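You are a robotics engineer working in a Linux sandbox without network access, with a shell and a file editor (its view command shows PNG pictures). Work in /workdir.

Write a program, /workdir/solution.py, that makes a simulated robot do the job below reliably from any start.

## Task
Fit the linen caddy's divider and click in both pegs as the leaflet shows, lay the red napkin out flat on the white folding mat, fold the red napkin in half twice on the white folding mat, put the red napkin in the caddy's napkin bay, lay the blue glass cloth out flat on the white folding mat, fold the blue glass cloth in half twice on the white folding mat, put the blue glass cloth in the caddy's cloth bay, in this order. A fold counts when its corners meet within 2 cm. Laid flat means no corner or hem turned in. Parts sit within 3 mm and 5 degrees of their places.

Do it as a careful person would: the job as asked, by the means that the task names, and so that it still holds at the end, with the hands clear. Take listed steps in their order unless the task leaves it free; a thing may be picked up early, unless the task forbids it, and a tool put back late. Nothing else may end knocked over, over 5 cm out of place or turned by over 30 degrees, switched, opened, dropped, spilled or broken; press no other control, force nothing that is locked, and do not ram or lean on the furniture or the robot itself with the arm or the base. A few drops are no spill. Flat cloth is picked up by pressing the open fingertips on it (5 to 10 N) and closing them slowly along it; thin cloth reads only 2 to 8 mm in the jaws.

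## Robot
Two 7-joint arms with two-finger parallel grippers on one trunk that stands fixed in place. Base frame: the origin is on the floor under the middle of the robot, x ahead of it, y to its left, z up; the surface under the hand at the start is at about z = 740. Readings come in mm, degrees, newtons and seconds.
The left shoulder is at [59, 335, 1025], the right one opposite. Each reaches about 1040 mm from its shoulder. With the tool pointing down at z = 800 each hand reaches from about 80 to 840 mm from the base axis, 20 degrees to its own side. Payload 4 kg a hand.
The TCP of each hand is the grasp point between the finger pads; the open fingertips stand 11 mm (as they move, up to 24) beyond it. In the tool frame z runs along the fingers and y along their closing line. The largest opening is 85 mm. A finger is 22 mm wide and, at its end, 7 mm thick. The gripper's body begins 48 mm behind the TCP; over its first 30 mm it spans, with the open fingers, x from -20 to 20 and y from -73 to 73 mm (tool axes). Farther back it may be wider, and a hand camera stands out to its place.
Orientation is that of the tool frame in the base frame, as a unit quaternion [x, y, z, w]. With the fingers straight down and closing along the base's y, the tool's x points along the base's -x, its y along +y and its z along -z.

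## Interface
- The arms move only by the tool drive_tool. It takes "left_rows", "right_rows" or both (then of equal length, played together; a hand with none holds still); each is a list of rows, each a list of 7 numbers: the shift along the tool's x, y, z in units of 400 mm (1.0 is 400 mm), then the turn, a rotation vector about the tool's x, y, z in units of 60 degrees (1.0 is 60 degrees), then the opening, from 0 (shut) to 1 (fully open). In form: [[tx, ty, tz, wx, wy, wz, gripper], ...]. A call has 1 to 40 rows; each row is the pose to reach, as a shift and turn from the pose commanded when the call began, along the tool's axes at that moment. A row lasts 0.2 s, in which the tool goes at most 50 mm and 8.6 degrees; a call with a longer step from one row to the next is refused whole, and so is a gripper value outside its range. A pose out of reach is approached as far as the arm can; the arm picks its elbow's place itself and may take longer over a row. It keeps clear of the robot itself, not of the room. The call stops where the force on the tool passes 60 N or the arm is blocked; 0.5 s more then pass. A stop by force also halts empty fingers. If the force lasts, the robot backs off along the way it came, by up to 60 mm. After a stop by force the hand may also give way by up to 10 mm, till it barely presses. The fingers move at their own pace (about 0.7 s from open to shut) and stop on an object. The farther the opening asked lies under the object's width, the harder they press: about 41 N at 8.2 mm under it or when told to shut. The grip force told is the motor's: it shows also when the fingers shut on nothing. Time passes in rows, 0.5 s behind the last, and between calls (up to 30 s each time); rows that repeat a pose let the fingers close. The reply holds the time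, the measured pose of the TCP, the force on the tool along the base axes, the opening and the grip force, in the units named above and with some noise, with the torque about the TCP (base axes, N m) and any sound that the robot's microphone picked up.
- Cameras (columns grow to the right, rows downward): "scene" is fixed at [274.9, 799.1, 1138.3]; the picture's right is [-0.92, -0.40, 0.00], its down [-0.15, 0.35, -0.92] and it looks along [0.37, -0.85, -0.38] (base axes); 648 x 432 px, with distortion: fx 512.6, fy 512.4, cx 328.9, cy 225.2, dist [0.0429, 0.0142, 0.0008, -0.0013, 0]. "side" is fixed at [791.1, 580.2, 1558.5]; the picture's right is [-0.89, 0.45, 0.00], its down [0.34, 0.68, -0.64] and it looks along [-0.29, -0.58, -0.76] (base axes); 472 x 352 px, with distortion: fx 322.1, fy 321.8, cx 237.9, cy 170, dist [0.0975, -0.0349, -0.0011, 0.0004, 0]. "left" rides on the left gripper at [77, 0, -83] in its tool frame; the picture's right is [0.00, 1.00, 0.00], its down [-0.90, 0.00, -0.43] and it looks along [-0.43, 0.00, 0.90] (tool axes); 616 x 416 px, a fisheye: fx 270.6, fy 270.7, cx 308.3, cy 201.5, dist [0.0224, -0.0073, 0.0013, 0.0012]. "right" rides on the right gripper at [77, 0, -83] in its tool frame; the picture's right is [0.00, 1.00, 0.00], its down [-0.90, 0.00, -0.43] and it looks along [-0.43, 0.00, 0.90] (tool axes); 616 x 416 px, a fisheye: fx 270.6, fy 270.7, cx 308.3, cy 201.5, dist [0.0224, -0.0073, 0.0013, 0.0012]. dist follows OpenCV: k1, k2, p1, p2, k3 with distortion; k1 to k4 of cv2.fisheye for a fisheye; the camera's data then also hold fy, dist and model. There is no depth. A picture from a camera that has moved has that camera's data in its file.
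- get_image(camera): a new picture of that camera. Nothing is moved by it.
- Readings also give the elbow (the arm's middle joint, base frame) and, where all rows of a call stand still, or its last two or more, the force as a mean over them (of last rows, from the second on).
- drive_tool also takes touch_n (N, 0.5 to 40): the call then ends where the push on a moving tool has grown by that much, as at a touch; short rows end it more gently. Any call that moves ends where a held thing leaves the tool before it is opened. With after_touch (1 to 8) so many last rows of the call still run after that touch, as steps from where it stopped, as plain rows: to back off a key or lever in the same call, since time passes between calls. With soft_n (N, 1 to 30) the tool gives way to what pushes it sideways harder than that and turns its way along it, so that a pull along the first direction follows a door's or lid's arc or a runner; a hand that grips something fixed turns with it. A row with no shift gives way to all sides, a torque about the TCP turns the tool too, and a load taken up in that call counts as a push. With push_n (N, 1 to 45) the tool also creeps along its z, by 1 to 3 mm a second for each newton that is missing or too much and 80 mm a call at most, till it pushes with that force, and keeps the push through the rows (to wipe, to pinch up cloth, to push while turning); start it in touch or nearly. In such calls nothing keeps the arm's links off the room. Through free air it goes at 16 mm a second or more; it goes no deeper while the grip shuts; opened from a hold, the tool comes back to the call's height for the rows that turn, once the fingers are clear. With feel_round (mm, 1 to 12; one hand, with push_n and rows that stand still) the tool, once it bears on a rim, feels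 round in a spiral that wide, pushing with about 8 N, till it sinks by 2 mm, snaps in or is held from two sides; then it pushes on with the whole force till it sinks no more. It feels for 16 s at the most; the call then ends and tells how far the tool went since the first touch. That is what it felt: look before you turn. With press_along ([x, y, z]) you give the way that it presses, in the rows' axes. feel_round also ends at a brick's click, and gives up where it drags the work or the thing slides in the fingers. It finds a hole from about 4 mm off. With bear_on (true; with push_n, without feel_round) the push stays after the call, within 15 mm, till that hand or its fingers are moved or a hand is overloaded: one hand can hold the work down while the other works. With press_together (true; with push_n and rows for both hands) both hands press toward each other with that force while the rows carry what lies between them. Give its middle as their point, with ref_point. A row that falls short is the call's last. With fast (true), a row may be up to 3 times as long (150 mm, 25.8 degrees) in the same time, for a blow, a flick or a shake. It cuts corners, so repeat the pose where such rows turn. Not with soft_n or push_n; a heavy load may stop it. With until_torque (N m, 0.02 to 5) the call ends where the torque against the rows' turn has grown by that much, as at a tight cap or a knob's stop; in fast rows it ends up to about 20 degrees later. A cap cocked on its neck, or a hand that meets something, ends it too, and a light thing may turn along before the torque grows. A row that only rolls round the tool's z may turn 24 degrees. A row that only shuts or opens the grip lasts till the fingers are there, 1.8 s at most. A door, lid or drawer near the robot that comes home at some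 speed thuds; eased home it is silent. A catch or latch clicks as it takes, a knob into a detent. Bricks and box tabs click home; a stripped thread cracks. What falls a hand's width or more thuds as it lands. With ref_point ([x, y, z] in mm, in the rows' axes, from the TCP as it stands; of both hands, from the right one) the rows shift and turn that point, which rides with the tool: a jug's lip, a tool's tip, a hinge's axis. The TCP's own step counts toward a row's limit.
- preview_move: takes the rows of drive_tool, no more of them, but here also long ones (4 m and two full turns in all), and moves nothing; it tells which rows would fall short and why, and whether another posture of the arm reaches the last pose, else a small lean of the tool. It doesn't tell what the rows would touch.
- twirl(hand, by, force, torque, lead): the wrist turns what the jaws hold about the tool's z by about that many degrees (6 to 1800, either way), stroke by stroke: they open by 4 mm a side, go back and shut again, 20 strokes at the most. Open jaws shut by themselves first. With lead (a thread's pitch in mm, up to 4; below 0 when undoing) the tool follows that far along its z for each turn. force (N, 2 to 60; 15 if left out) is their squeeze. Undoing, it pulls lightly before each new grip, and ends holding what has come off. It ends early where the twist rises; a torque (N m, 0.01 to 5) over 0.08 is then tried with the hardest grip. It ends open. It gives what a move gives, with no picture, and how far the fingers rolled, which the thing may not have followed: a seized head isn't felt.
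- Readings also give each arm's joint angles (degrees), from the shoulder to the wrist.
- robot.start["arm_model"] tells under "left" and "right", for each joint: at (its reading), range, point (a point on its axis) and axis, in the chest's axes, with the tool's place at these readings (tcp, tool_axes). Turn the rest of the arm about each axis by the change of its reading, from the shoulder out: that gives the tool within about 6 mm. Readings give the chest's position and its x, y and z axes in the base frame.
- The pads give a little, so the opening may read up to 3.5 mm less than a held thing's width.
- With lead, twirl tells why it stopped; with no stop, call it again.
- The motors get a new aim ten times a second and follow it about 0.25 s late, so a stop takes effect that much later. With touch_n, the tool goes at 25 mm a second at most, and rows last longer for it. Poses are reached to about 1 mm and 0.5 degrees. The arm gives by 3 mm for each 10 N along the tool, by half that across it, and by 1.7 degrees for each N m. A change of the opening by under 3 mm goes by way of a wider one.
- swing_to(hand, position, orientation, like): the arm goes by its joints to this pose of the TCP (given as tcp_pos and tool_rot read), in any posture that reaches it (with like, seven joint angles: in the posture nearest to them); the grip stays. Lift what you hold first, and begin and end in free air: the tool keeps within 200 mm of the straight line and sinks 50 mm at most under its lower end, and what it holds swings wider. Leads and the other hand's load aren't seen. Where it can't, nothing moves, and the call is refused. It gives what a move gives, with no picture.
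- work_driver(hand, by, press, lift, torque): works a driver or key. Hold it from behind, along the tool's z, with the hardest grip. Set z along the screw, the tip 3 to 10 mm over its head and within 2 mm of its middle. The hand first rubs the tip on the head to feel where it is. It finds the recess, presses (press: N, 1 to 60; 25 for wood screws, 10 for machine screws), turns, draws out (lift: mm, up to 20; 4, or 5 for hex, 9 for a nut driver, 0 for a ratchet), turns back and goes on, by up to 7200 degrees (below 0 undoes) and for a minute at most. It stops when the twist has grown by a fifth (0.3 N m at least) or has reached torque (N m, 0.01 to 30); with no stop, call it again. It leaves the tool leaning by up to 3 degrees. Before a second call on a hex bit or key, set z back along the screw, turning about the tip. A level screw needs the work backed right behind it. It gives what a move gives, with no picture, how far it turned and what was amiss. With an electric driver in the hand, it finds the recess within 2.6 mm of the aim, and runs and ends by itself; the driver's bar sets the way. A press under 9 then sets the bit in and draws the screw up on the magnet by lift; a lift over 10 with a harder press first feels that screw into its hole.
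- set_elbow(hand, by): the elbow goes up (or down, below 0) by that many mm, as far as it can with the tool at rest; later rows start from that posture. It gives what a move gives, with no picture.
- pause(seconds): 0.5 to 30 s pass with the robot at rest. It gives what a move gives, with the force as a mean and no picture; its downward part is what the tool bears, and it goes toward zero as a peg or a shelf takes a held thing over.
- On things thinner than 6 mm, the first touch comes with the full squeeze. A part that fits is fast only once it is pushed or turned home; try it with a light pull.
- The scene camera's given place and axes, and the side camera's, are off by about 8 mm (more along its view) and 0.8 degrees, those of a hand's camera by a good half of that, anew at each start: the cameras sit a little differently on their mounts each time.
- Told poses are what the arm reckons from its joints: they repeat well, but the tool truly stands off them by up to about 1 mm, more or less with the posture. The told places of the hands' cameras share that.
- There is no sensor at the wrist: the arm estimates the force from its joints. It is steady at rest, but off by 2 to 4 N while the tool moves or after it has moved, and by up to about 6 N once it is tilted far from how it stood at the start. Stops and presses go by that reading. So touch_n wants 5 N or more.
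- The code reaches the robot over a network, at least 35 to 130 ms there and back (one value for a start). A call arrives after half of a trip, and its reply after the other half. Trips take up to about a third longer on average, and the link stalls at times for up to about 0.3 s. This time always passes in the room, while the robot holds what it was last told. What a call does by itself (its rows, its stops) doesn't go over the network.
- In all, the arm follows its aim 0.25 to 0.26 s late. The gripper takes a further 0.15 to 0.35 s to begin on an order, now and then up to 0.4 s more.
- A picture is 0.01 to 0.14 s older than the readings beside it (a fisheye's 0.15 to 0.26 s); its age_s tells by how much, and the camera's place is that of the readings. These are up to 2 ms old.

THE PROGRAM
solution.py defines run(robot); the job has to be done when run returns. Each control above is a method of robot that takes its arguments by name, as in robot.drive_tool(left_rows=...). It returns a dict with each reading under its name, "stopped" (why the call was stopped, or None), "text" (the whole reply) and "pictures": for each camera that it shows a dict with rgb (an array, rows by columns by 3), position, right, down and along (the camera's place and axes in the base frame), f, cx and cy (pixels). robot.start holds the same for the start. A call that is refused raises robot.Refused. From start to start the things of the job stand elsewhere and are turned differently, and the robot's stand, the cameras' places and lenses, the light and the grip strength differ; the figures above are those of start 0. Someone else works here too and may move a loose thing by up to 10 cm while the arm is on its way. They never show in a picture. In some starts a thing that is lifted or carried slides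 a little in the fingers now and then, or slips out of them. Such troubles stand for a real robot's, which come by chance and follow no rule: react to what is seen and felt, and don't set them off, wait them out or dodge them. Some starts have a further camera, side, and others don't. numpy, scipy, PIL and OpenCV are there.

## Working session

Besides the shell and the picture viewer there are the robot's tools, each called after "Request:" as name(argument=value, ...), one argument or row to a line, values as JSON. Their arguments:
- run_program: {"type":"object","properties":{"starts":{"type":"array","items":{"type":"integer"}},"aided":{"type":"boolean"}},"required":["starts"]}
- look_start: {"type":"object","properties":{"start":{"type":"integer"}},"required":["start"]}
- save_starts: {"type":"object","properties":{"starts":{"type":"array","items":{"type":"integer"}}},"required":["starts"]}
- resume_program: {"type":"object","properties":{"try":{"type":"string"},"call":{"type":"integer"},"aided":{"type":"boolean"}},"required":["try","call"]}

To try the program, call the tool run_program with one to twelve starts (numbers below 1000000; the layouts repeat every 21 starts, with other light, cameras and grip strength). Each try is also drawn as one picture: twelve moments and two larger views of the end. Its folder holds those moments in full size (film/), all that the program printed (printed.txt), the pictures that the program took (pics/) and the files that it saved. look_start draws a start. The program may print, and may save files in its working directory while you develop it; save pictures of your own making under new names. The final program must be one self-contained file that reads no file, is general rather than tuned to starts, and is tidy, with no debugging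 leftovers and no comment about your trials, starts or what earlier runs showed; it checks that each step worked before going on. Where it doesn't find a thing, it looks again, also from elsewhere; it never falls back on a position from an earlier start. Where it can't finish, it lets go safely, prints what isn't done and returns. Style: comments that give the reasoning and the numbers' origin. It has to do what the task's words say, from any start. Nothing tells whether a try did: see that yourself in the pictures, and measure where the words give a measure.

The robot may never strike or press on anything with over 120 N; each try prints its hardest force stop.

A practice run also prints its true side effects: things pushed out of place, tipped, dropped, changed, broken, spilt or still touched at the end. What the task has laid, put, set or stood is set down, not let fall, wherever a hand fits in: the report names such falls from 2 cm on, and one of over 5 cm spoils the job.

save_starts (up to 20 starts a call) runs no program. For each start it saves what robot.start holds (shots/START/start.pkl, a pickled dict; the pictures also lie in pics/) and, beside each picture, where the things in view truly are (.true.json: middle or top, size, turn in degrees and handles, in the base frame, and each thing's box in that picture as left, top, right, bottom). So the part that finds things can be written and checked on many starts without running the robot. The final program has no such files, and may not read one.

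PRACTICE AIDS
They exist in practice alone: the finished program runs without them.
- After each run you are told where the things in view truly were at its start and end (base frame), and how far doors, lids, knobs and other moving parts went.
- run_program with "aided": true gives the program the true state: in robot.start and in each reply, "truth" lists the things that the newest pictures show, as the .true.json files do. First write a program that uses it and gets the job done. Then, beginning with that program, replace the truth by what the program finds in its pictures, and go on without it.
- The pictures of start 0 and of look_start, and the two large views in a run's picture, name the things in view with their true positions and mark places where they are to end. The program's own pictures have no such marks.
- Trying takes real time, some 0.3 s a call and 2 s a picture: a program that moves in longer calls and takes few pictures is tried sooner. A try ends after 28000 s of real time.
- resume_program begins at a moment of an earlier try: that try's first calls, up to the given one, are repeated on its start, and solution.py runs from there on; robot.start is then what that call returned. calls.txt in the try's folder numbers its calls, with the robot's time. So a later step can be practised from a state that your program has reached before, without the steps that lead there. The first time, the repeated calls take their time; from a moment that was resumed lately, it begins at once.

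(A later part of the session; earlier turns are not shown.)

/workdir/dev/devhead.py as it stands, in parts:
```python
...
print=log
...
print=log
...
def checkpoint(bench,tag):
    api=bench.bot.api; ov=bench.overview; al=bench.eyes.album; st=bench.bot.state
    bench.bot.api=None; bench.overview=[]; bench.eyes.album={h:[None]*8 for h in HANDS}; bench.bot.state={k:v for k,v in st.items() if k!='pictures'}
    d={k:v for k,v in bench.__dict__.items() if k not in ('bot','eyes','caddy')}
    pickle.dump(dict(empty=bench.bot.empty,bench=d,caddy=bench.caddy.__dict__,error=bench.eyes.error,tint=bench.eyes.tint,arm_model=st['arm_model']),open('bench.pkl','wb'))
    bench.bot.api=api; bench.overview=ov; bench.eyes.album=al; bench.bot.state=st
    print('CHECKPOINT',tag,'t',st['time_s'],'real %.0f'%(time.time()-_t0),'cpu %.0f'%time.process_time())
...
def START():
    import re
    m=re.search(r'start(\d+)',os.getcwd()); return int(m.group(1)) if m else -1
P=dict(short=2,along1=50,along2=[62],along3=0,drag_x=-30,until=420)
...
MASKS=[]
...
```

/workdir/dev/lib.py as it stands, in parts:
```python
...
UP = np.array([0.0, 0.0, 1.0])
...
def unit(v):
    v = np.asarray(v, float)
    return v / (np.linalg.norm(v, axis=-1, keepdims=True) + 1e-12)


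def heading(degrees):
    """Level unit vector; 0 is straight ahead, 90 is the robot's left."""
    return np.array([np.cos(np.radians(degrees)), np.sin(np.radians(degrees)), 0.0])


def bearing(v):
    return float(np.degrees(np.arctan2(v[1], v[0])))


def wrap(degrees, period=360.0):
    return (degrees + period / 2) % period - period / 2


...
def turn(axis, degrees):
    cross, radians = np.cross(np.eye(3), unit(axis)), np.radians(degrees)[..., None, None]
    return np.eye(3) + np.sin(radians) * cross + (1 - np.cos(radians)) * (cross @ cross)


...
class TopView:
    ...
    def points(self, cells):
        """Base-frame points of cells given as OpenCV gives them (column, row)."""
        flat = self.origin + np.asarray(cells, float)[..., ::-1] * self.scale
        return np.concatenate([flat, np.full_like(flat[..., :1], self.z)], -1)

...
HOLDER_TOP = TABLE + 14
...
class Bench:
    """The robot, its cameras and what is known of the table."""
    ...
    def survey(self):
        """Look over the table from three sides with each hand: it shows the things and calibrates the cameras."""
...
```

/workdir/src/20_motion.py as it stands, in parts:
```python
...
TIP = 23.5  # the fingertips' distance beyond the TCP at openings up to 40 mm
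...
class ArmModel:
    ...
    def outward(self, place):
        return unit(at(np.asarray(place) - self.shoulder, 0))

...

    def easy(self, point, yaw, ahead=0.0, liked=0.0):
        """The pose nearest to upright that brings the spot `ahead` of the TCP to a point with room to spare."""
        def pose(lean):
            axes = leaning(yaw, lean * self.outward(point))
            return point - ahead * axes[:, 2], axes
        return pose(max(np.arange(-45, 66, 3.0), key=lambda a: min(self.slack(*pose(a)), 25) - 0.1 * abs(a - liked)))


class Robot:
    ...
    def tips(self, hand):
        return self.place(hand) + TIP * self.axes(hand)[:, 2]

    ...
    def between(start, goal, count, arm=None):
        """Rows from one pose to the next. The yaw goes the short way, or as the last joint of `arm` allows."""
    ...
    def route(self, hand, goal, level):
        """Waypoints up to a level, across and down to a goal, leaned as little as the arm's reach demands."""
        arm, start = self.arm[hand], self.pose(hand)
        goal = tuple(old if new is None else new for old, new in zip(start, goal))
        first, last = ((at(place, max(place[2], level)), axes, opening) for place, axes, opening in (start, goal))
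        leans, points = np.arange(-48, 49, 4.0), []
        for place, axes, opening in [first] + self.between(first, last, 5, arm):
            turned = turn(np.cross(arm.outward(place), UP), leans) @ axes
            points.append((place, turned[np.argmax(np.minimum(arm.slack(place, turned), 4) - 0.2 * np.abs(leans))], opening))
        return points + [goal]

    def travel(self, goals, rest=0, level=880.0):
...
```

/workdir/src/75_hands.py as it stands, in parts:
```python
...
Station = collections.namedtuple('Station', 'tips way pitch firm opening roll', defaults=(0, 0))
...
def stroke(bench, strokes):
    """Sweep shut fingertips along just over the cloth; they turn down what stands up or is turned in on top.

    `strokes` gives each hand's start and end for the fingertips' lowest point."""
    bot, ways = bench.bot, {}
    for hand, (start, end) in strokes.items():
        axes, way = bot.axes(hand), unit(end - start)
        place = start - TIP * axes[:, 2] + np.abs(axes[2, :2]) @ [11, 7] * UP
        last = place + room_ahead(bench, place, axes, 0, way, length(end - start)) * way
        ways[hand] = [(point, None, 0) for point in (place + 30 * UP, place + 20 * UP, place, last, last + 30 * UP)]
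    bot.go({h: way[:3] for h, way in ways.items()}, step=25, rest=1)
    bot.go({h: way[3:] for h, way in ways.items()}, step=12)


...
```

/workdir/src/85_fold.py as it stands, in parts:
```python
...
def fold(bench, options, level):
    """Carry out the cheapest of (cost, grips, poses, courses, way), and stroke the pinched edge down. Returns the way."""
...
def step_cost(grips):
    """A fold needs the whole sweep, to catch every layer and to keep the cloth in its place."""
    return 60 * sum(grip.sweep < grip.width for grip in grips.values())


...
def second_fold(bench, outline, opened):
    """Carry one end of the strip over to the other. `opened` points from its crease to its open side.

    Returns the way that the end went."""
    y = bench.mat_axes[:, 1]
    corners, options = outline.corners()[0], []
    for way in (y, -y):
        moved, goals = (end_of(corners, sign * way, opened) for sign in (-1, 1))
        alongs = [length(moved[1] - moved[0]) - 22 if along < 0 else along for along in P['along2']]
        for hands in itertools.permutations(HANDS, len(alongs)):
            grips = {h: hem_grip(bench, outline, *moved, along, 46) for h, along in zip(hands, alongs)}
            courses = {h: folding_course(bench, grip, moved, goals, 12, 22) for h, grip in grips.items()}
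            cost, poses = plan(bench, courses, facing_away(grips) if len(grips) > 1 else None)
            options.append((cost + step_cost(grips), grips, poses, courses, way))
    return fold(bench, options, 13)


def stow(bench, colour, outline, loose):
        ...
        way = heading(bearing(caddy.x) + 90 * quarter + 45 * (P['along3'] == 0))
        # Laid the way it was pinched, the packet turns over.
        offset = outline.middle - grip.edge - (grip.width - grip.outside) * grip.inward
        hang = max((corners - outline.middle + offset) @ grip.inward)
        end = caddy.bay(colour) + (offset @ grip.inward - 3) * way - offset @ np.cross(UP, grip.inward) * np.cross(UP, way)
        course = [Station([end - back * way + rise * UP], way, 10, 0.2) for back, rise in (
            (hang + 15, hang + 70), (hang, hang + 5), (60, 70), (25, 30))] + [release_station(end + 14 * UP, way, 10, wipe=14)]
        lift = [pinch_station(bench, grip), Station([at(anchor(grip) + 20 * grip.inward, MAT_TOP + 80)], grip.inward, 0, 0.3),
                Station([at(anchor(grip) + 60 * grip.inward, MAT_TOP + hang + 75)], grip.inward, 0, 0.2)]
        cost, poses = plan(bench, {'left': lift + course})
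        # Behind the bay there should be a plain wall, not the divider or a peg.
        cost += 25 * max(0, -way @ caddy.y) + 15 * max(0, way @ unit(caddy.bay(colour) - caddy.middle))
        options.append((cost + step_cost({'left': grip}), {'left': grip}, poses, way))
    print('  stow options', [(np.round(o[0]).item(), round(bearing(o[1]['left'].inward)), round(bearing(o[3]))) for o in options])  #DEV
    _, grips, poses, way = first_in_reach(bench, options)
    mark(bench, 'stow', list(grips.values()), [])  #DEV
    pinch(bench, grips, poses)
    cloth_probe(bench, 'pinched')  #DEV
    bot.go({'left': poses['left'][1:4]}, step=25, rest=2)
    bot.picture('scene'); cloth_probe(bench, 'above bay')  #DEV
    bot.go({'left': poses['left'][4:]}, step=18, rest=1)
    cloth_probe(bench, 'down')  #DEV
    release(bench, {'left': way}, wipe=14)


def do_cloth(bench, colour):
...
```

```bash
cd /workdir; cat dev/devhead.py dev/e29.py dev/t5.py; cat src/60_parts.py
```

```text
# ---- dev helpers
import time, os, sys, json, pickle
np.set_printoptions(precision=1, suppress=True, linewidth=200)
def show(b,h,tag=''):
    s=b.state; print(tag,h,'t',s['time_s'],'p',s[h+'_tcp_pos'],'F',s[h+'_contact_force'],'o',s[h+'_opening'],'gf',s[h+'_grasp_force'],'q',np.round(s[h+'_joint angles']).astype(int).tolist(), ('STOP '+s['stopped'][:90]) if s['stopped'] else '')
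def truth(b,name):
    for t in b.state.get('truth',[]):
        if t['name']==name: return t
def T(b,N,tag=''):
    t=truth(b,N); print(tag,'t=%.1f'%b.state['time_s'],t and (np.array(t['own_corners']).astype(int).tolist(),t['lies_open'],t['top_z']))
def loadpic(f):
    c={k:(np.array(v) if isinstance(v,list) else v) for k,v in json.load(open(f.replace('.png','.json'))).items()}
    c['rgb']=cv2.imread(f)[...,::-1].copy(); return c
def ortho(c,x0,x1,y0,y1,z,res=1.0):
    xs=np.arange(x1,x0,-res); ys=np.arange(y1,y0,-res); X,Y=np.meshgrid(xs,ys,indexing='ij')
    uv=project(c,np.stack([X,Y,np.full_like(X,z)],-1)).astype(np.float32)
    return cv2.remap(c['rgb'],uv[...,0],uv[...,1],cv2.INTER_CUBIC)
_logf=None
def log(*a):
    global _logf
    if _logf is None: _logf=open('log.txt','w')
    _logf.write(' '.join(str(x) for x in a)+'\n'); _logf.flush()
_print=print
print=log
def tool_of(c):
    F=camera_axes(c); M=np.array([[0,1,0],[-.9,0,-.43],[-.43,0,.9]]).T; M/=np.linalg.norm(M,axis=0); R=F@np.linalg.inv(M); return c['position']-R@[77,0,-83],R
def loadhand(f,err=None,g=85):
    c=loadpic(f); p,R=tool_of(c)
    if err is not None: c=remounted(c,err)
    c['free']=free_pixels(c,p,R,g); return c
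_mounts={}
def tool_at(c,s,h):
    if (s,h) not in _mounts:
        st=pickle.load(open('/workdir/shots/%d/start.pkl'%s,'rb')); c0=st['pictures'][h]; R=Rotation.from_quat(st[h+'_tool_rot']).as_matrix()
        _mounts[s,h]=(R.T@(np.array(c0['position'])-st[h+'_tcp_pos']),R.T@camera_axes(c0),st[h+'_opening'])
    t,M,g=_mounts[s,h]; R=Rotation.from_matrix(camera_axes(c)@np.linalg.inv(M)).as_matrix(); return c['position']-R@t,R,g
def probe(bench,what,tag=''):
    b=bench.bot
    if 'truth' not in b.state: return
    n={'red':'red marker peg','blue':'blue marker peg','divider':'caddy divider'}[what]
    b.picture('scene'); t=truth(b,n); c=truth(b,'linen caddy')
    print('   TRUTH',tag,what,t and (t['centre'],t['yaw'],t['tilt']),'caddy',c and (c['centre'][:2],c['yaw']))
def log(*a,end='\n'):
    global _logf
    if _logf is None: _logf=open('log.txt','w')
    _logf.write(' '.join(str(x) for x in a)+end); _logf.flush()
print=log
_NAMES={'red':'red napkin','blue':'blue glass cloth'}
_n=[0]; _last={}
def cloth_truth(bench):
    t=truth(bench.bot,_NAMES[bench.colour]) if 'truth' in bench.bot.state else None
    return t
def spreads(c):
    d=lambda i,j:int(np.linalg.norm(c[i]-c[j]))
    return [d(0,1),d(1,2),d(2,3),d(3,0),d(0,2),d(1,3)]
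def cloth_probe(bench,tag):
    t=cloth_truth(bench)
    if t:
        c=np.array(t['own_corners']); print('  TRUTH',tag,'t=%.0f'%bench.bot.state['time_s'],(c-at(bench.mat,742)).astype(int).tolist(),'open',t['lies_open'],'top',int(t['top_z'])-742,'d',spreads(c))
def sketch(bench,colour,cam,outline,target):
    _n[0]+=1; bench.colour=colour
    v=TopView(cam,target,260,744,1.0); im=np.ascontiguousarray(v.rgb[::-1,::-1,::-1])
    px=lambda p:(int(round(519-(p[1]-v.origin[1]))),int(round(519-(p[0]-v.origin[0]))))
    t=cloth_truth(bench)
    if outline is not None:
        for p in outline.rim[::3]: cv2.circle(im,px(p),0,(0,255,0),-1)
    if t:
        for k,p in enumerate(t['own_corners']): cv2.circle(im,px(p),4,(0,255,255),1); cv2.putText(im,'%d:%d'%(k,p[2]-742),(px(p)[0]+5,px(p)[1]),0,0.5,(0,0,0),1)
    cv2.putText(im,'%d t%.0f %s'%(_n[0],bench.bot.state['time_s'],t and t['lies_open']),(5,25),0,0.8,(255,0,255),2)
    _last.update(im=im,px=px,name='look%02d.jpg'%_n[0]); cv2.imwrite(_last['name'],im)
    pickle.dump(dict(colour=colour,rim=outline and outline.rim,truth=t,mat=bench.mat,cam={k:x for k,x in cam.items() if k not in ('red','blue','white','grey','light')},tint=bench.eyes.tint[cam['hand']],target=target),open('look%02d.pkl'%_n[0],'wb'))
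    print('LOOK',_n[0],colour,outline and 'area %.2f box %s whole %s'%(outline.area/CLOTH_SIDES[colour].prod(),length(outline.box-np.roll(outline.box,1,0))[:2],outline.whole)); cloth_probe(bench,'')
def mark(bench,tag,grips,odds):
    t=cloth_truth(bench); near=[]
    for g in grips:
        cv2.arrowedLine(_last['im'],_last['px'](g.edge-g.outside*g.inward),_last['px'](g.edge+(g.width-g.outside)*g.inward),(255,0,255),2)
        if t: d=length((np.array(t['own_corners'])-g.edge)[:,:2]); near.append((int(d.argmin()),int(d.min())))
    cv2.putText(_last['im'],tag,(5,510),0,0.7,(255,0,255),2); cv2.imwrite(_last['name'],_last['im'])
    print(' MOVE',tag,np.round(odds,2).tolist(),near)
def checkpoint(bench,tag):
    api=bench.bot.api; ov=bench.overview; al=bench.eyes.album; st=bench.bot.state
    bench.bot.api=None; bench.overview=[]; bench.eyes.album={h:[None]*8 for h in HANDS}; bench.bot.state={k:v for k,v in st.items() if k!='pictures'}
    d={k:v for k,v in bench.__dict__.items() if k not in ('bot','eyes','caddy')}
    pickle.dump(dict(empty=bench.bot.empty,bench=d,caddy=bench.caddy.__dict__,error=bench.eyes.error,tint=bench.eyes.tint,arm_model=st['arm_model']),open('bench.pkl','wb'))
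    bench.bot.api=api; bench.overview=ov; bench.eyes.album=al; bench.bot.state=st
    print('CHECKPOINT',tag,'t',st['time_s'],'real %.0f'%(time.time()-_t0),'cpu %.0f'%time.process_time())
_t0=time.time()
def restored(robot,folder):
    d=pickle.load(open('/workdir/runs/%s/bench.pkl'%folder,'rb')); robot.start.setdefault('arm_model',d['arm_model']); robot.start.setdefault('pictures',{})
    bench=Bench(robot); bench.__dict__.update(d['bench']); bench.caddy=Caddy.__new__(Caddy); bench.caddy.__dict__.update(d['caddy'])
    bench.bot.empty=d.get('empty',bench.bot.empty); bench.eyes.error,bench.eyes.tint=d['error'],d['tint']; bench.eyes.album={h:[None]*8 for h in HANDS}
    return bench
def own(bench): return np.array(cloth_truth(bench)['own_corners'])
def joints(bench,tag=''): print('   q',tag,{h[0]:np.round(bench.bot.state[h+'_joint angles']).astype(int).tolist() for h in HANDS})
def in_jaws(bench,hands):
    t=cloth_truth(bench); out=''
    if t:
        for h in hands:
            d=(np.array(t['own_corners'])-bench.bot.tips(h))@bench.bot.axes(h); k=int(length(d).argmin())
            out+=' %s:c%d%s'%(h[0],k,(d[k]*[1,1,-1]).round().astype(int).tolist())
    return out
def START():
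    import re
    m=re.search(r'start(\d+)',os.getcwd()); return int(m.group(1)) if m else -1
P=dict(short=2,along1=50,along2=[62],along3=0,drag_x=-30,until=420)
ROUNDS=14
MASKS=[]
def report(bench,tag,outline):
    t=cloth_truth(bench); c,g=outline.corners(); out='%s t=%.0f sides %s'%(tag,bench.bot.state['time_s'],length(c-np.roll(c,1,0)).round().astype(int).tolist())
    if t:
        T=np.array(t['own_corners']); D=length((T[:,None]-T)[...,:2]); Z=(T[:,2]-742).astype(int).tolist()
        if tag=='ONCE':
            pr=min(([(0,1),(3,2)],[(0,3),(1,2)]),key=lambda pr:sum(D[p] for p in pr)); out+=' ERR %s'%[(p,(T[p[1]]-T[p[0]]).round().astype(int).tolist()) for p in pr]
        else: out+=' SPREAD xy %.0f 3d %.0f %s'%(D.max(),length(T[:,None]-T).max(),(T-T.mean(0))[:,:2].round().astype(int).tolist())
        out+=' z %s top %d'%(Z,t['top_z']-742)
    if tag=='STOWED': L=bench.caddy.local(outline.rim)-bench.caddy.local(bench.caddy.bay(bench.colour)); out+=' in bay %s %s'%(L.min(0)[:2].round(),L.max(0)[:2].round())
    print(out); checkpoint(bench,tag)
ROUNDS = 8
def run(robot):
    bench=Bench(robot); bench.survey()
    t=truth(bench.bot,'parts holder') or [x for x in robot.start['truth'] if x['name']=='caddy divider'][0]; c=np.array(t['centre']); a=heading(t['yaw'])
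    if t['name']!='parts holder': c=c-[17,0,0]
    bench.holder=[(c-75*a,c+75*a,35,HOLDER_TOP),(c+[17,0,0]-94*a,c+[17,0,0]+94*a,12,804)]
    n=START(); k=n//21
    P.update(stow=('side','corner','spine')[k%3], from_corner=(30,16)[k//2%2])
    colour='blue' if k%2 else 'red'
    print(colour,P)
    try: do_cloth(bench,colour)
    except Setback as e: print('SETBACK',e)
    checkpoint(bench,'end')
from fake import *
import time,glob
Api.preview_move=lambda s,**k:{'text':'every row is in reach'}
Api.swing_to=lambda s,**k:dict(s.st,stopped=None)
Api.get_image=lambda s,camera:dict(s.st,pictures={camera:None})
lib.mark=lambda b,tag,g,o: print('  ',tag,[(x.edge-b.mat)[:2].round().tolist() for x in g])
lib.joints=lambda *a:None
lib.Robot.wound=lambda s,h:False
lib.stretch=lambda bench,longest:272
_p=lib.print
lib.print=lambda *a,**k: None if 'pinched' in str(a[0]) else _p(*a,**k)
for start in map(int,sys.argv[1:]):
    b,api=fake(start); print('==',start,b.mat); x,y,_=np.eye(3); b.laid=x
    def attempt(f):
        home(b); t=time.time()
        try: r=f()
        except Setback as e: print('SETBACK',e); r=None
        if min(api.worst)<0 or time.time()-t>3: print('   worst',np.round(api.worst),'cpu %.1f'%(time.time()-t))
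        return r
    o=rect(b,-145,145,-150,140); c=o.corners()[0]
    for way in (x,-x,y,-y):
        attempt(lambda:spread_once(b,o,CLOTH_SIDES['red'],[p for p in sides_to_flip(o,c,end_of(c,way,x)) if p[0]>0.9],None,[]))
    attempt(lambda:slide(b,c+[10,-20,0]))
    for a in (0,50): lib.P['along1']=a; attempt(lambda:first_fold(b,o))
    for s in (1,-1):
        for a in ([62],[0],[40,-1]): lib.P['along2']=a; attempt(lambda:second_fold(b,rect(b,*sorted((0,145*s)),-150,140),s*x))
    for a in (0,35):
        lib.P['along3']=a
        for col,s,t in (('red',1,1),('blue',-1,1),('blue',1,-1)): attempt(lambda:stow(b,col,rect(b,*sorted((0,145*s)),*sorted((0,145*t))),s*x+t*y))


# ---------------------------------------------------------------- divider

def locate_divider(bench):
    """The divider's pose from close by."""
    eyes = bench.eyes
    rough = find_divider(bench.overview, bench.on_mat(230, 0), 160)
    if rough is None:
        raise Setback('the divider is not to be seen')
    cam = eyes.view('right', rough[:3], 190, yaws=[rough[3] - 90], back=120, learn=True)
    pose = find_divider([cam], rough, 110)
    if pose is None:
        raise Setback('the divider is not where it was')
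    return pose


def take_divider(bench, pose):
    """Grip the standing divider by the middle of its arch. Returns its pose in the tool frame."""
    bot, arm, caddy = bench.bot, bench.bot.arm['right'], bench.caddy

    def hand_at(middle, yaw, lean, pitch=0):
        # The fingers reach 20 mm down the plate, whose top is 25 mm above its middle.
        axes = turn(heading(yaw), -pitch) @ tool(yaw, lean)
        return middle + 5 * UP - TIP * axes[:, 2], axes

    def merit(lean, pitch):
        seat = caddy.middle + 25 * UP
        slack = min(arm.slack(*hand_at(middle + rise * UP, yaw, lean, p)) for rise in (0, 55)
                    for middle, yaw, p in ((pose[:3], pose[3], pitch), (seat, bearing(caddy.y), 0)))
        return min(slack, 5) - 0.02 * abs(lean - 15) - 0.6 * pitch

    # Leaning along the plate is free. Pitching rocks the holder, so it is only for a far-off divider.
    lean, pitch = max(itertools.product(range(0, 46, 5), range(13)), key=lambda option: merit(*option))
    print('divider lean', lean, 'pitch', pitch)  #DEV
    place, axes = hand_at(pose[:3], pose[3], lean, pitch)
    bot.travel({'right': (place + 45 * UP, axes, 30)}, rest=2)
    found, score = fitted(DIVIDER_SHAPE, [bench.eyes.look('right')], 'grey', [pose], (3, 0, 0, 1, 0, 0))
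    print('hover', found.round(1), round(score, 2))  #DEV
    if score < 0.25:
        raise Setback('the divider is not where it was')
    bot.go({'right': [(place, axes, 30)] * 2 + [(place, axes, 0)]}, step=25, rest=3)
    if not 2 < bot.opening('right') < 7:
        raise Setback('the fingers missed the divider')
    bot.move('right', place + 30 * UP, step=12)
    upright = hand_at(pose[:3], pose[3], lean)
    return upright[1].T @ (pose[:3] - upright[0]), upright[1].T @ pose_axes(pose)


def insert_divider(bench, hand, offset, turned):
    """Lower the held divider into the slot; `offset` and `turned` are its pose in the tool frame."""
    bot = bench.bot

    def hand_at(height):
        caddy = bench.caddy
        axes = np.array([caddy.y, -caddy.x, UP]).T @ turned.T
        return caddy.middle + (25 + height) * UP - axes @ offset, axes

    # The rim is 36 mm over the floor; 18 mm more clear it even if the plate has turned in the fingers.
    place, axes = hand_at(54)
    bot.go({hand: [(at(bot.place(hand), place[2]), None, None), (place, axes, None)]}, step=35, rest=2)
    seen = find_caddy([bench.eyes.look(hand, learn=bench.caddy.middle)], bench.caddy.middle, 300)
    if seen:
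        # This hand's own view is the better one across the slot, the view from above along it.
        shift = bench.caddy.local(seen.middle)
        print('slot shift', shift.round(1))  #DEV
        if abs(shift[1]) < 6:
            seen.middle -= 0.7 * shift[1] * seen.y
        bench.caddy = seen
    bot.move(hand, *hand_at(42), step=20, rest=1)
    seat = hand_at(0)[0]
    for _ in range(3):
        bot.move(hand, at(bot.place(hand), seat[2] - 4), step=5, touch_n=10)
        print('divider down to', (bot.place(hand) - seat).round(1))  #DEV
        if bot.place(hand)[2] < seat[2] + 4:
            break
        bot.push(hand, 12, feel_round=4)
        print('divider felt to', (bot.place(hand) - seat).round(1), bot.state['stopped'])  #DEV
        if bot.place(hand)[2] < seat[2] + 4:
            break
    bot.move(hand, opening=25, rest=1)
    bot.move(hand, bot.place(hand) + 50 * UP)


def fit_divider(bench):
    bench.alone('left')
    bench.measure_caddy()
    bench.alone('right')
    pose = locate_divider(bench)
    along, behind = heading(pose[3]), heading(pose[3] - 90)
    bench.holder = [(pose[:3] - 17 * behind - 75 * along, pose[:3] - 17 * behind + 75 * along, 35, HOLDER_TOP),
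                    (pose[:3] - 78 * along, pose[:3] + 78 * along, 12, HOLDER_TOP + 14)]
    insert_divider(bench, 'right', *take_divider(bench, pose))


# ---------------------------------------------------------------- pegs

PEG_SEAT = CADDY_RIM + 17.5  # height of the middle of a seated peg's cap


def peg_grip(bench, pose, socket, obstacles):
    """The hand, its pose on the peg's cap, and its axes at the socket with the peg upright."""
    axis = pose_axes(pose)[:, 2]
    cap, floor = pose[:3] + 11.5 * axis, bench.floor(pose[:3])
    # The fingers close across the peg's axis, so a turn about the closing line stands it up.
    ways = [(yaw, 0) for yaw in range(0, 360, 15)] if pose[4] == 0 else [
        (bearing(-axis), pose[4]), (bearing(axis), -pose[4])]
    options = []
    for hand, arm in bench.bot.arm.items():
        def merit(place, yaw, lean):
            aside = abs(wrap(yaw - bearing(arm.outward(place))))
            slack = min(arm.slack(place + rise * UP, tool(yaw, lean)) for rise in (0, 55))
            return min(slack, 20) - 0.03 * aside - 0.05 * abs(lean - 15) - 0.3 * max(0, -lean - 30, lean - 40)

        ends = {}
        for (yaw, tilt), lean in itertools.product(ways, range(-45, 56, 5)):
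            axes, last = tool(yaw, lean), lean - tilt
            if not -45 <= last <= 55:
                continue
            # The cap sits 10 mm up the pads, unless that would put a finger's corner into the table.
            tips = cap + 10.5 * axes[:, 2]
            place = at(tips, max(tips[2], floor + 2 + 11 * abs(axes[2, 0]))) - TIP * axes[:, 2]
            if last not in ends:
                ends[last] = max((merit(at(socket, PEG_SEAT) - 13 * tool(y, last)[:, 2], y, last), y) for y in range(0, 360, 20))
            score = merit(place, yaw, lean) + ends[last][0]
            options.append((score, hand, place, axes, tool(ends[last][1], last)))
    options.sort(key=lambda option: -option[0])
    return max(options[:150], key=lambda o: o[0] + 3 * min(clearance(o[2], o[3], 38, obstacles), 6))[1:]


def locate_peg(bench, colour):
    """The peg's pose from close by, and the hand that looked."""
    centre = bench.on_mat(100, 50)
    pose = find_peg(bench.overview, colour, centre, 450, bench.caddy)
    searches = [('right', 200, -100), ('left', 250, 120), ('right', -50, -100), ('left', 30, 330)]
    while True:
        if pose is not None:
            hand = peg_grip(bench, pose, bench.caddy.socket(colour), [])[0]
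            bench.alone(hand)
            way = bearing(bench.bot.arm[hand].outward(pose[:3]))
            pictures = [bench.eyes.view(hand, pose[:3], 190, yaws=way + side * np.array([35, 20, 50, 80]), back=70) for side in (1, -1)]
            pose = find_peg(pictures, colour, pose, 130, bench.caddy)
            if pose is not None:
                return pose
        if not searches:
            raise Setback('the %s peg is not to be seen' % colour)
        hand, x, y = searches.pop(0)
        bench.alone(hand)
        pose = find_peg([bench.eyes.view(hand, bench.on_mat(x, y), 300)], colour, bench.on_mat(x, y), 300, bench.caddy)


def press_peg(bench, hand, cap):
    """Press a peg home and square with the shut fingertips. Returns the height of its top."""
    bot = bench.bot
    place, axes = bot.arm[hand].easy(at(cap, PEG_SEAT + 2.5), yaw_and_lean(bot.axes(hand))[0], TIP)
    # Of leaning fingertips only the lower edge touches.
    edge = TIP * axes[:, 2] - np.clip(axes[2, 0] / 0.1, -1, 1) * 11 * axes[:, 0]
    place = at(cap, PEG_SEAT + 2.5) - edge
    bot.go({hand: [(bot.place(hand) + 35 * UP, None, None), (place + 25 * UP, axes, 0), (place + 12 * UP, axes, 0)]}, rest=2)
    bot.move(hand, place - 8 * UP, step=4, touch_n=18)
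    height = (bot.place(hand) + edge)[2]
    bot.move(hand, place + 30 * UP)
    return height


def fit_peg_home(bench, colour):
    bot = bench.bot
    bench.alone('left')
    bench.measure_caddy()
    pose = locate_peg(bench, colour)
    print('PEG', colour, pose.round(1))  #DEV
    socket = bench.caddy.socket(colour)
    hand, place, axes, last = peg_grip(bench, pose, socket, bench.obstacles())
    print(hand, 'pick', yaw_and_lean(axes), 'end', yaw_and_lean(last))  #DEV
    bench.alone(hand)
    offset = axes.T @ (pose[:3] + 11.5 * pose_axes(pose)[:, 2] - place)
    bot.travel({hand: (place + 45 * UP, axes, 38)})
    bot.go({hand: [(place, axes, 38)] * 2 + [(place, axes, 0)]}, step=25, rest=3)
    if not 16 < bot.opening(hand) < 25:
        raise Setback('the fingers missed the %s peg' % colour)
    seat = at(socket, PEG_SEAT) - last @ offset
    # 45 mm over its seat the stem clears the divider and the other peg.
    bot.go({hand: [(at(place, seat[2] + 45), None, None), (seat + 45 * UP, last, None), (seat + 12 * UP, last, None)]},
           step=35, rest=2)
    probe(bench, colour, 'above')  #DEV
    reply = bot.push(hand, 20, feel_round=5)
    print('peg', (bot.place(hand) - seat).round(1), reply.get('heard'), reply['stopped'])  #DEV
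    cap = bot.place(hand) + bot.axes(hand) @ offset
    bot.move(hand, opening=38, rest=1)
    probe(bench, colour, 'released')  #DEV
    print('pressed', press_peg(bench, hand, cap), bot.state.get('heard'))  #DEV
    probe(bench, colour, 'pressed')  #DEV
    bench.pegged.append(colour)
```

```bash
cd /workdir; python3 - <<'E'
import re
def sub(f,a,b):
    s=open(f).read(); assert s.count(a)==1,(f,a,s.count(a)); open(f,'w').write(s.replace(a,b))
sub('src/20_motion.py','''    def easy(self, point''','''    def eased(self, points, axes, ahead=0.0):
        """These axes, leaned as little as it takes to bring the spot `ahead` of the TCP to all of the points."""
        leans = np.arange(-48, 49, 4.0)
        turned = turn(np.cross(self.outward(points[-1]), UP), leans) @ axes
        slack = np.min([self.slack(point - ahead * turned[..., 2], turned) for point in points], 0)
        return turned[np.argmax(np.minimum(slack, 5) - 0.2 * np.abs(leans))]

    def easy(self, point''')
sub('src/20_motion.py','''        leans, points = np.arange(-48, 49, 4.0), []
        for place, axes, opening in [first] + self.between(first, last, 5, arm):
            turned = turn(np.cross(arm.outward(place), UP), leans) @ axes
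            points.append((place, turned[np.argmax(np.minimum(arm.slack(place, turned), 4) - 0.2 * np.abs(leans))], opening))
        return points + [goal]
''','''        return [(place, arm.eased([place], axes), opening)
                for place, axes, opening in [first] + self.between(first, last, 5, arm)] + [goal]
''')
sub('src/75_hands.py','''        axes, way = bot.axes(hand), unit(end - start)
''','''        axes, way = bot.arm[hand].eased([start, end], bot.axes(hand), TIP), unit(end - start)
''')
sub('src/75_hands.py','''[(point, None, 0) for point in''','''[(point, axes, 0) for point in''')
sub('src/85_fold.py','''options.append((cost + step_cost(grips), grips, poses, courses, way))
    return fold(bench, options, 13)''','''# The packet is within easy reach of the caddy if it ends on the left.
            options.append((cost + step_cost(grips) + 80 * (way @ y < 0), grips, poses, courses, way))
    return fold(bench, options, 13)''')
sub('src/85_fold.py','''MAT_TOP + hang + 75)], grip.inward, 0, 0.2)]
''','''MAT_TOP + hang + 75)], grip.inward, 0, 0.2)]
        lift.append(Station([(lift[-1].tips[0] + course[0].tips[0]) / 2],
                            turn(UP, wrap(bearing(way) - bearing(grip.inward)) / 2) @ grip.inward, 0, 0.1))
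''')
sub('src/85_fold.py',"poses['left'][1:4]","poses['left'][1:5]")
sub('src/85_fold.py',"poses['left'][4:]","poses['left'][5:]")
E
cat > dev/e30.py <<'E'
ROUNDS = 10
def run(robot):
    bench=Bench(robot); bench.survey()
    allt={x['name']:x for x in list(robot.start['truth'])+list(bench.bot.state['truth'])}
    t=allt.get('parts holder') or allt['caddy divider']; c=np.array(t['centre']); a=heading(t['yaw'])
    if t['name']!='parts holder': c=c-[17,0,0]
    bench.holder=[(c-75*a,c+75*a,35,HOLDER_TOP),(c+[17,0,0]-94*a,c+[17,0,0]+94*a,12,804)]
    MASKS.extend(np.array(x['centre']) for n,x in allt.items() if 'peg' in n)
    n=START(); k=n//21
    P.update(along1=(0,50)[k//2%2], along2=([62],[0],[40,-1])[k%3], along3=(0,35)[k//6%2], until=330)
    colour='blue' if k%2 else 'red'
    if colour=='blue': P['drag_x']=90
    print(colour,P)
    try: do_cloth(bench,colour)
    except Setback as e: print('SETBACK',e)
    checkpoint(bench,'end')
E
dev/mk.sh dev/e30.py; cd dev; python3 t5.py 2 13 8 2>&1 | grep -v "^   \?\(pair\|fold \[\|stow \[\)" | cut -c1-220 | grep -v "lays\|SLIDE"
```

```text
== 2 [497. -35. 742.]
   slack -14 left 13 20 [422.  95. 835.] -101 [18. -4.] ['spread_once:1603', 'spread:1502', 'go:357'] [ 38.  26.   0. 124.  31.  15.  33.]
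   worst [-14.  83.] cpu 0.7
   worst [-8. 29.] cpu 0.7
  fold options [(46.0, 'lr', 0), (18.0, 'lr', -180)]
  fold options [(15.0, 'lr', 0), (67.0, 'lr', -180)]
  fold options [(2.0, 'l', 90), (4.0, 'r', 90), (93.0, 'l', -90), (80.0, 'r', -90)]
  fold options [(117.0, 'l', 90), (25.0, 'r', 90), (123.0, 'l', -90), (84.0, 'r', -90)]
  fold options [(103.0, 'lr', 90), (57.0, 'rl', 90), (161.0, 'lr', -90), (107.0, 'rl', -90)]
  fold options [(2.0, 'l', 90), (1.0, 'r', 90), (82.0, 'l', -90), (82.0, 'r', -90)]
  fold options [(10.0, 'l', 90), (3.0, 'r', 90), (82.0, 'l', -90), (89.0, 'r', -90)]
  fold options [(43.0, 'lr', 90), (66.0, 'rl', 90), (101.0, 'lr', -90), (143.0, 'rl', -90)]
   worst [  4. -51.] cpu 0.6
  stow options [(6.0, -135, 45), (18.0, -135, 135), (31.0, -135, -135), (19.0, -135, -45)]
  stow options [(12.0, -45, 45), (5.0, -45, 135), (20.0, -45, -135), (31.0, -45, -45)]
  stow options [(104.0, 135, 45), (96.0, 135, 135), (112.0, 135, -135), (128.0, 135, -45)]
   slack -22 left 22 25 [ 626. -166.  802.] 45 [4. 2.] ['hover:1291', 'travel:397', 'go:357'] [ 43.  85.   0.   2.   4.  96. -87.]
   slack -20 left 0 4 [ 626. -166.  783.] 45 [4. 2.] ['stow:1794', 'pinch:1311', 'go:357'] [ 43.  86.   0.   2.   4.  94. -87.]
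   slack -19 left 0 15 [ 626. -166.  772.] 45 [4. 2.] ['<lambda>:29', 'stow:1794', 'pinch:1315'] [ 43.  86.   0.   2.   4.  93. -87.]
   worst [-22. 285.] cpu 1.2
  stow options [(0.0, -90, 0), (13.0, -90, 90), (23.0, -90, 180), (25.0, -90, -90), (0.0, -180, 0), (1.0, -180, 90), (23.0, -180, 180), (26.0, -180, -90)]
  stow options [(16.0, 0, 0), (1.0, 0, 90), (4.0, 0, 180), (26.0, 0, -90), (16.0, -90, 0), (14.0, -90, 90), (2.0, -90, 180), (26.0, -90, -90)]
  stow options [(21.0, 180, 0), (3.0, 180, 90), (5.0, 180, 180), (28.0, 180, -90), (18.0, 90, 0), (3.0, 90, 90), (4.0, 90, 180), (39.0, 90, -90)]
== 13 [ 448. -135.  742.]
   slack -19 left 14 21 [366.  -3. 826.] -107 [16. -9.] ['spread_once:1603', 'spread:1502', 'go:357'] [ 52.  29.   0. 122.  30.  14.  27.]
   worst [-19.  83.] cpu 0.6
   slack -18 right 17 29 [ 354. -184. 1069.] 31 [-7. 15.] ['spread_once:1603', 'spread:1477', 'go:357'] [ 11.   4.   0. 100. -16.  80.  23.]
   worst [-18.  47.] cpu 0.7
  fold options [(46.0, 'lr', 0), (28.0, 'lr', -180)]
  fold options [(23.0, 'lr', 0), (80.0, 'lr', -180)]
  fold options [(27.0, 'l', 90), (0.0, 'r', 90), (105.0, 'l', -90), (80.0, 'r', -90)]
  fold options [(247.0, 'l', 90), (4.0, 'r', 90), (136.0, 'l', -90), (80.0, 'r', -90)]
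  fold options [(412.0, 'lr', 90), (34.0, 'rl', 90), (184.0, 'lr', -90), (102.0, 'rl', -90)]
  fold options [(3.0, 'l', 90), (2.0, 'r', 90), (90.0, 'l', -90), (82.0, 'r', -90)]
  fold options [(16.0, 'l', 90), (6.0, 'r', 90), (82.0, 'l', -90), (90.0, 'r', -90)]
  fold options [(28.0, 'lr', 90), (316.0, 'rl', 90), (94.0, 'lr', -90), (166.0, 'rl', -90)]
  stow options [(14.0, -135, 45), (20.0, -135, 135), (31.0, -135, -135), (20.0, -135, -45)]
   worst [ -3. 373.] cpu 1.2
  stow options [(11.0, -45, 45), (5.0, -45, 135), (18.0, -45, -135), (29.0, -45, -45)]
  stow options [(214.0, 135, 45), (205.0, 135, 135), (222.0, 135, -135), (233.0, 135, -45)]
SETBACK the arms would not reach
  stow options [(1.0, -90, 0), (16.0, -90, 90), (21.0, -90, 180), (26.0, -90, -90), (0.0, -180, 0), (2.0, -180, 90), (21.0, -180, 180), (26.0, -180, -90)]
  stow options [(16.0, 0, 0), (1.0, 0, 90), (3.0, 0, 180), (26.0, 0, -90), (16.0, -90, 0), (16.0, -90, 90), (2.0, -90, 180), (26.0, -90, -90)]
  stow options [(22.0, 180, 0), (6.0, 180, 90), (9.0, 180, 180), (32.0, 180, -90), (23.0, 90, 0), (23.0, 90, 90), (8.0, 90, 180), (48.0, 90, -90)]
== 8 [498. -85. 742.]
   worst [-8. 83.] cpu 0.7
   slack -18 right 16 27 [ 403. -141. 1072.] 34 [ 5. 14.] ['spread_once:1603', 'spread:1477', 'go:357'] [ 19.   4.   0.  99. -13.  68.  19.]
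   worst [-18.  32.] cpu 0.7
   worst [ 6. -2.] cpu 0.7
  fold options [(45.0, 'lr', 0), (18.0, 'lr', -180)]
  fold options [(17.0, 'lr', 0), (65.0, 'lr', -180)]
  fold options [(17.0, 'l', 90), (2.0, 'r', 90), (103.0, 'l', -90), (80.0, 'r', -90)]
  fold options [(234.0, 'l', 90), (17.0, 'r', 90), (136.0, 'l', -90), (82.0, 'r', -90)]
  fold options [(241.0, 'lr', 90), (47.0, 'rl', 90), (185.0, 'lr', -90), (102.0, 'rl', -90)]
  fold options [(2.0, 'l', 90), (1.0, 'r', 90), (87.0, 'l', -90), (81.0, 'r', -90)]
  fold options [(18.0, 'l', 90), (4.0, 'r', 90), (81.0, 'l', -90), (89.0, 'r', -90)]
  fold options [(38.0, 'lr', 90), (131.0, 'rl', 90), (98.0, 'lr', -90), (160.0, 'rl', -90)]
  stow options [(9.0, -135, 45), (18.0, -135, 135), (31.0, -135, -135), (19.0, -135, -45)]
  stow options [(11.0, -45, 45), (5.0, -45, 135), (19.0, -45, -135), (30.0, -45, -45)]
  stow options [(212.0, 135, 45), (204.0, 135, 135), (220.0, 135, -135), (235.0, 135, -45)]
SETBACK the arms would not reach
  stow options [(1.0, -90, 0), (14.0, -90, 90), (22.0, -90, 180), (26.0, -90, -90), (0.0, -180, 0), (1.0, -180, 90), (21.0, -180, 180), (26.0, -180, -90)]
  stow options [(16.0, 0, 0), (1.0, 0, 90), (3.0, 0, 180), (26.0, 0, -90), (16.0, -90, 0), (15.0, -90, 90), (2.0, -90, 180), (26.0, -90, -90)]
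  stow options [(24.0, 180, 0), (9.0, 180, 90), (9.0, 180, 180), (34.0, 180, -90), (21.0, 90, 0), (9.0, 90, 90), (6.0, 90, 180), (47.0, 90, -90)]
```

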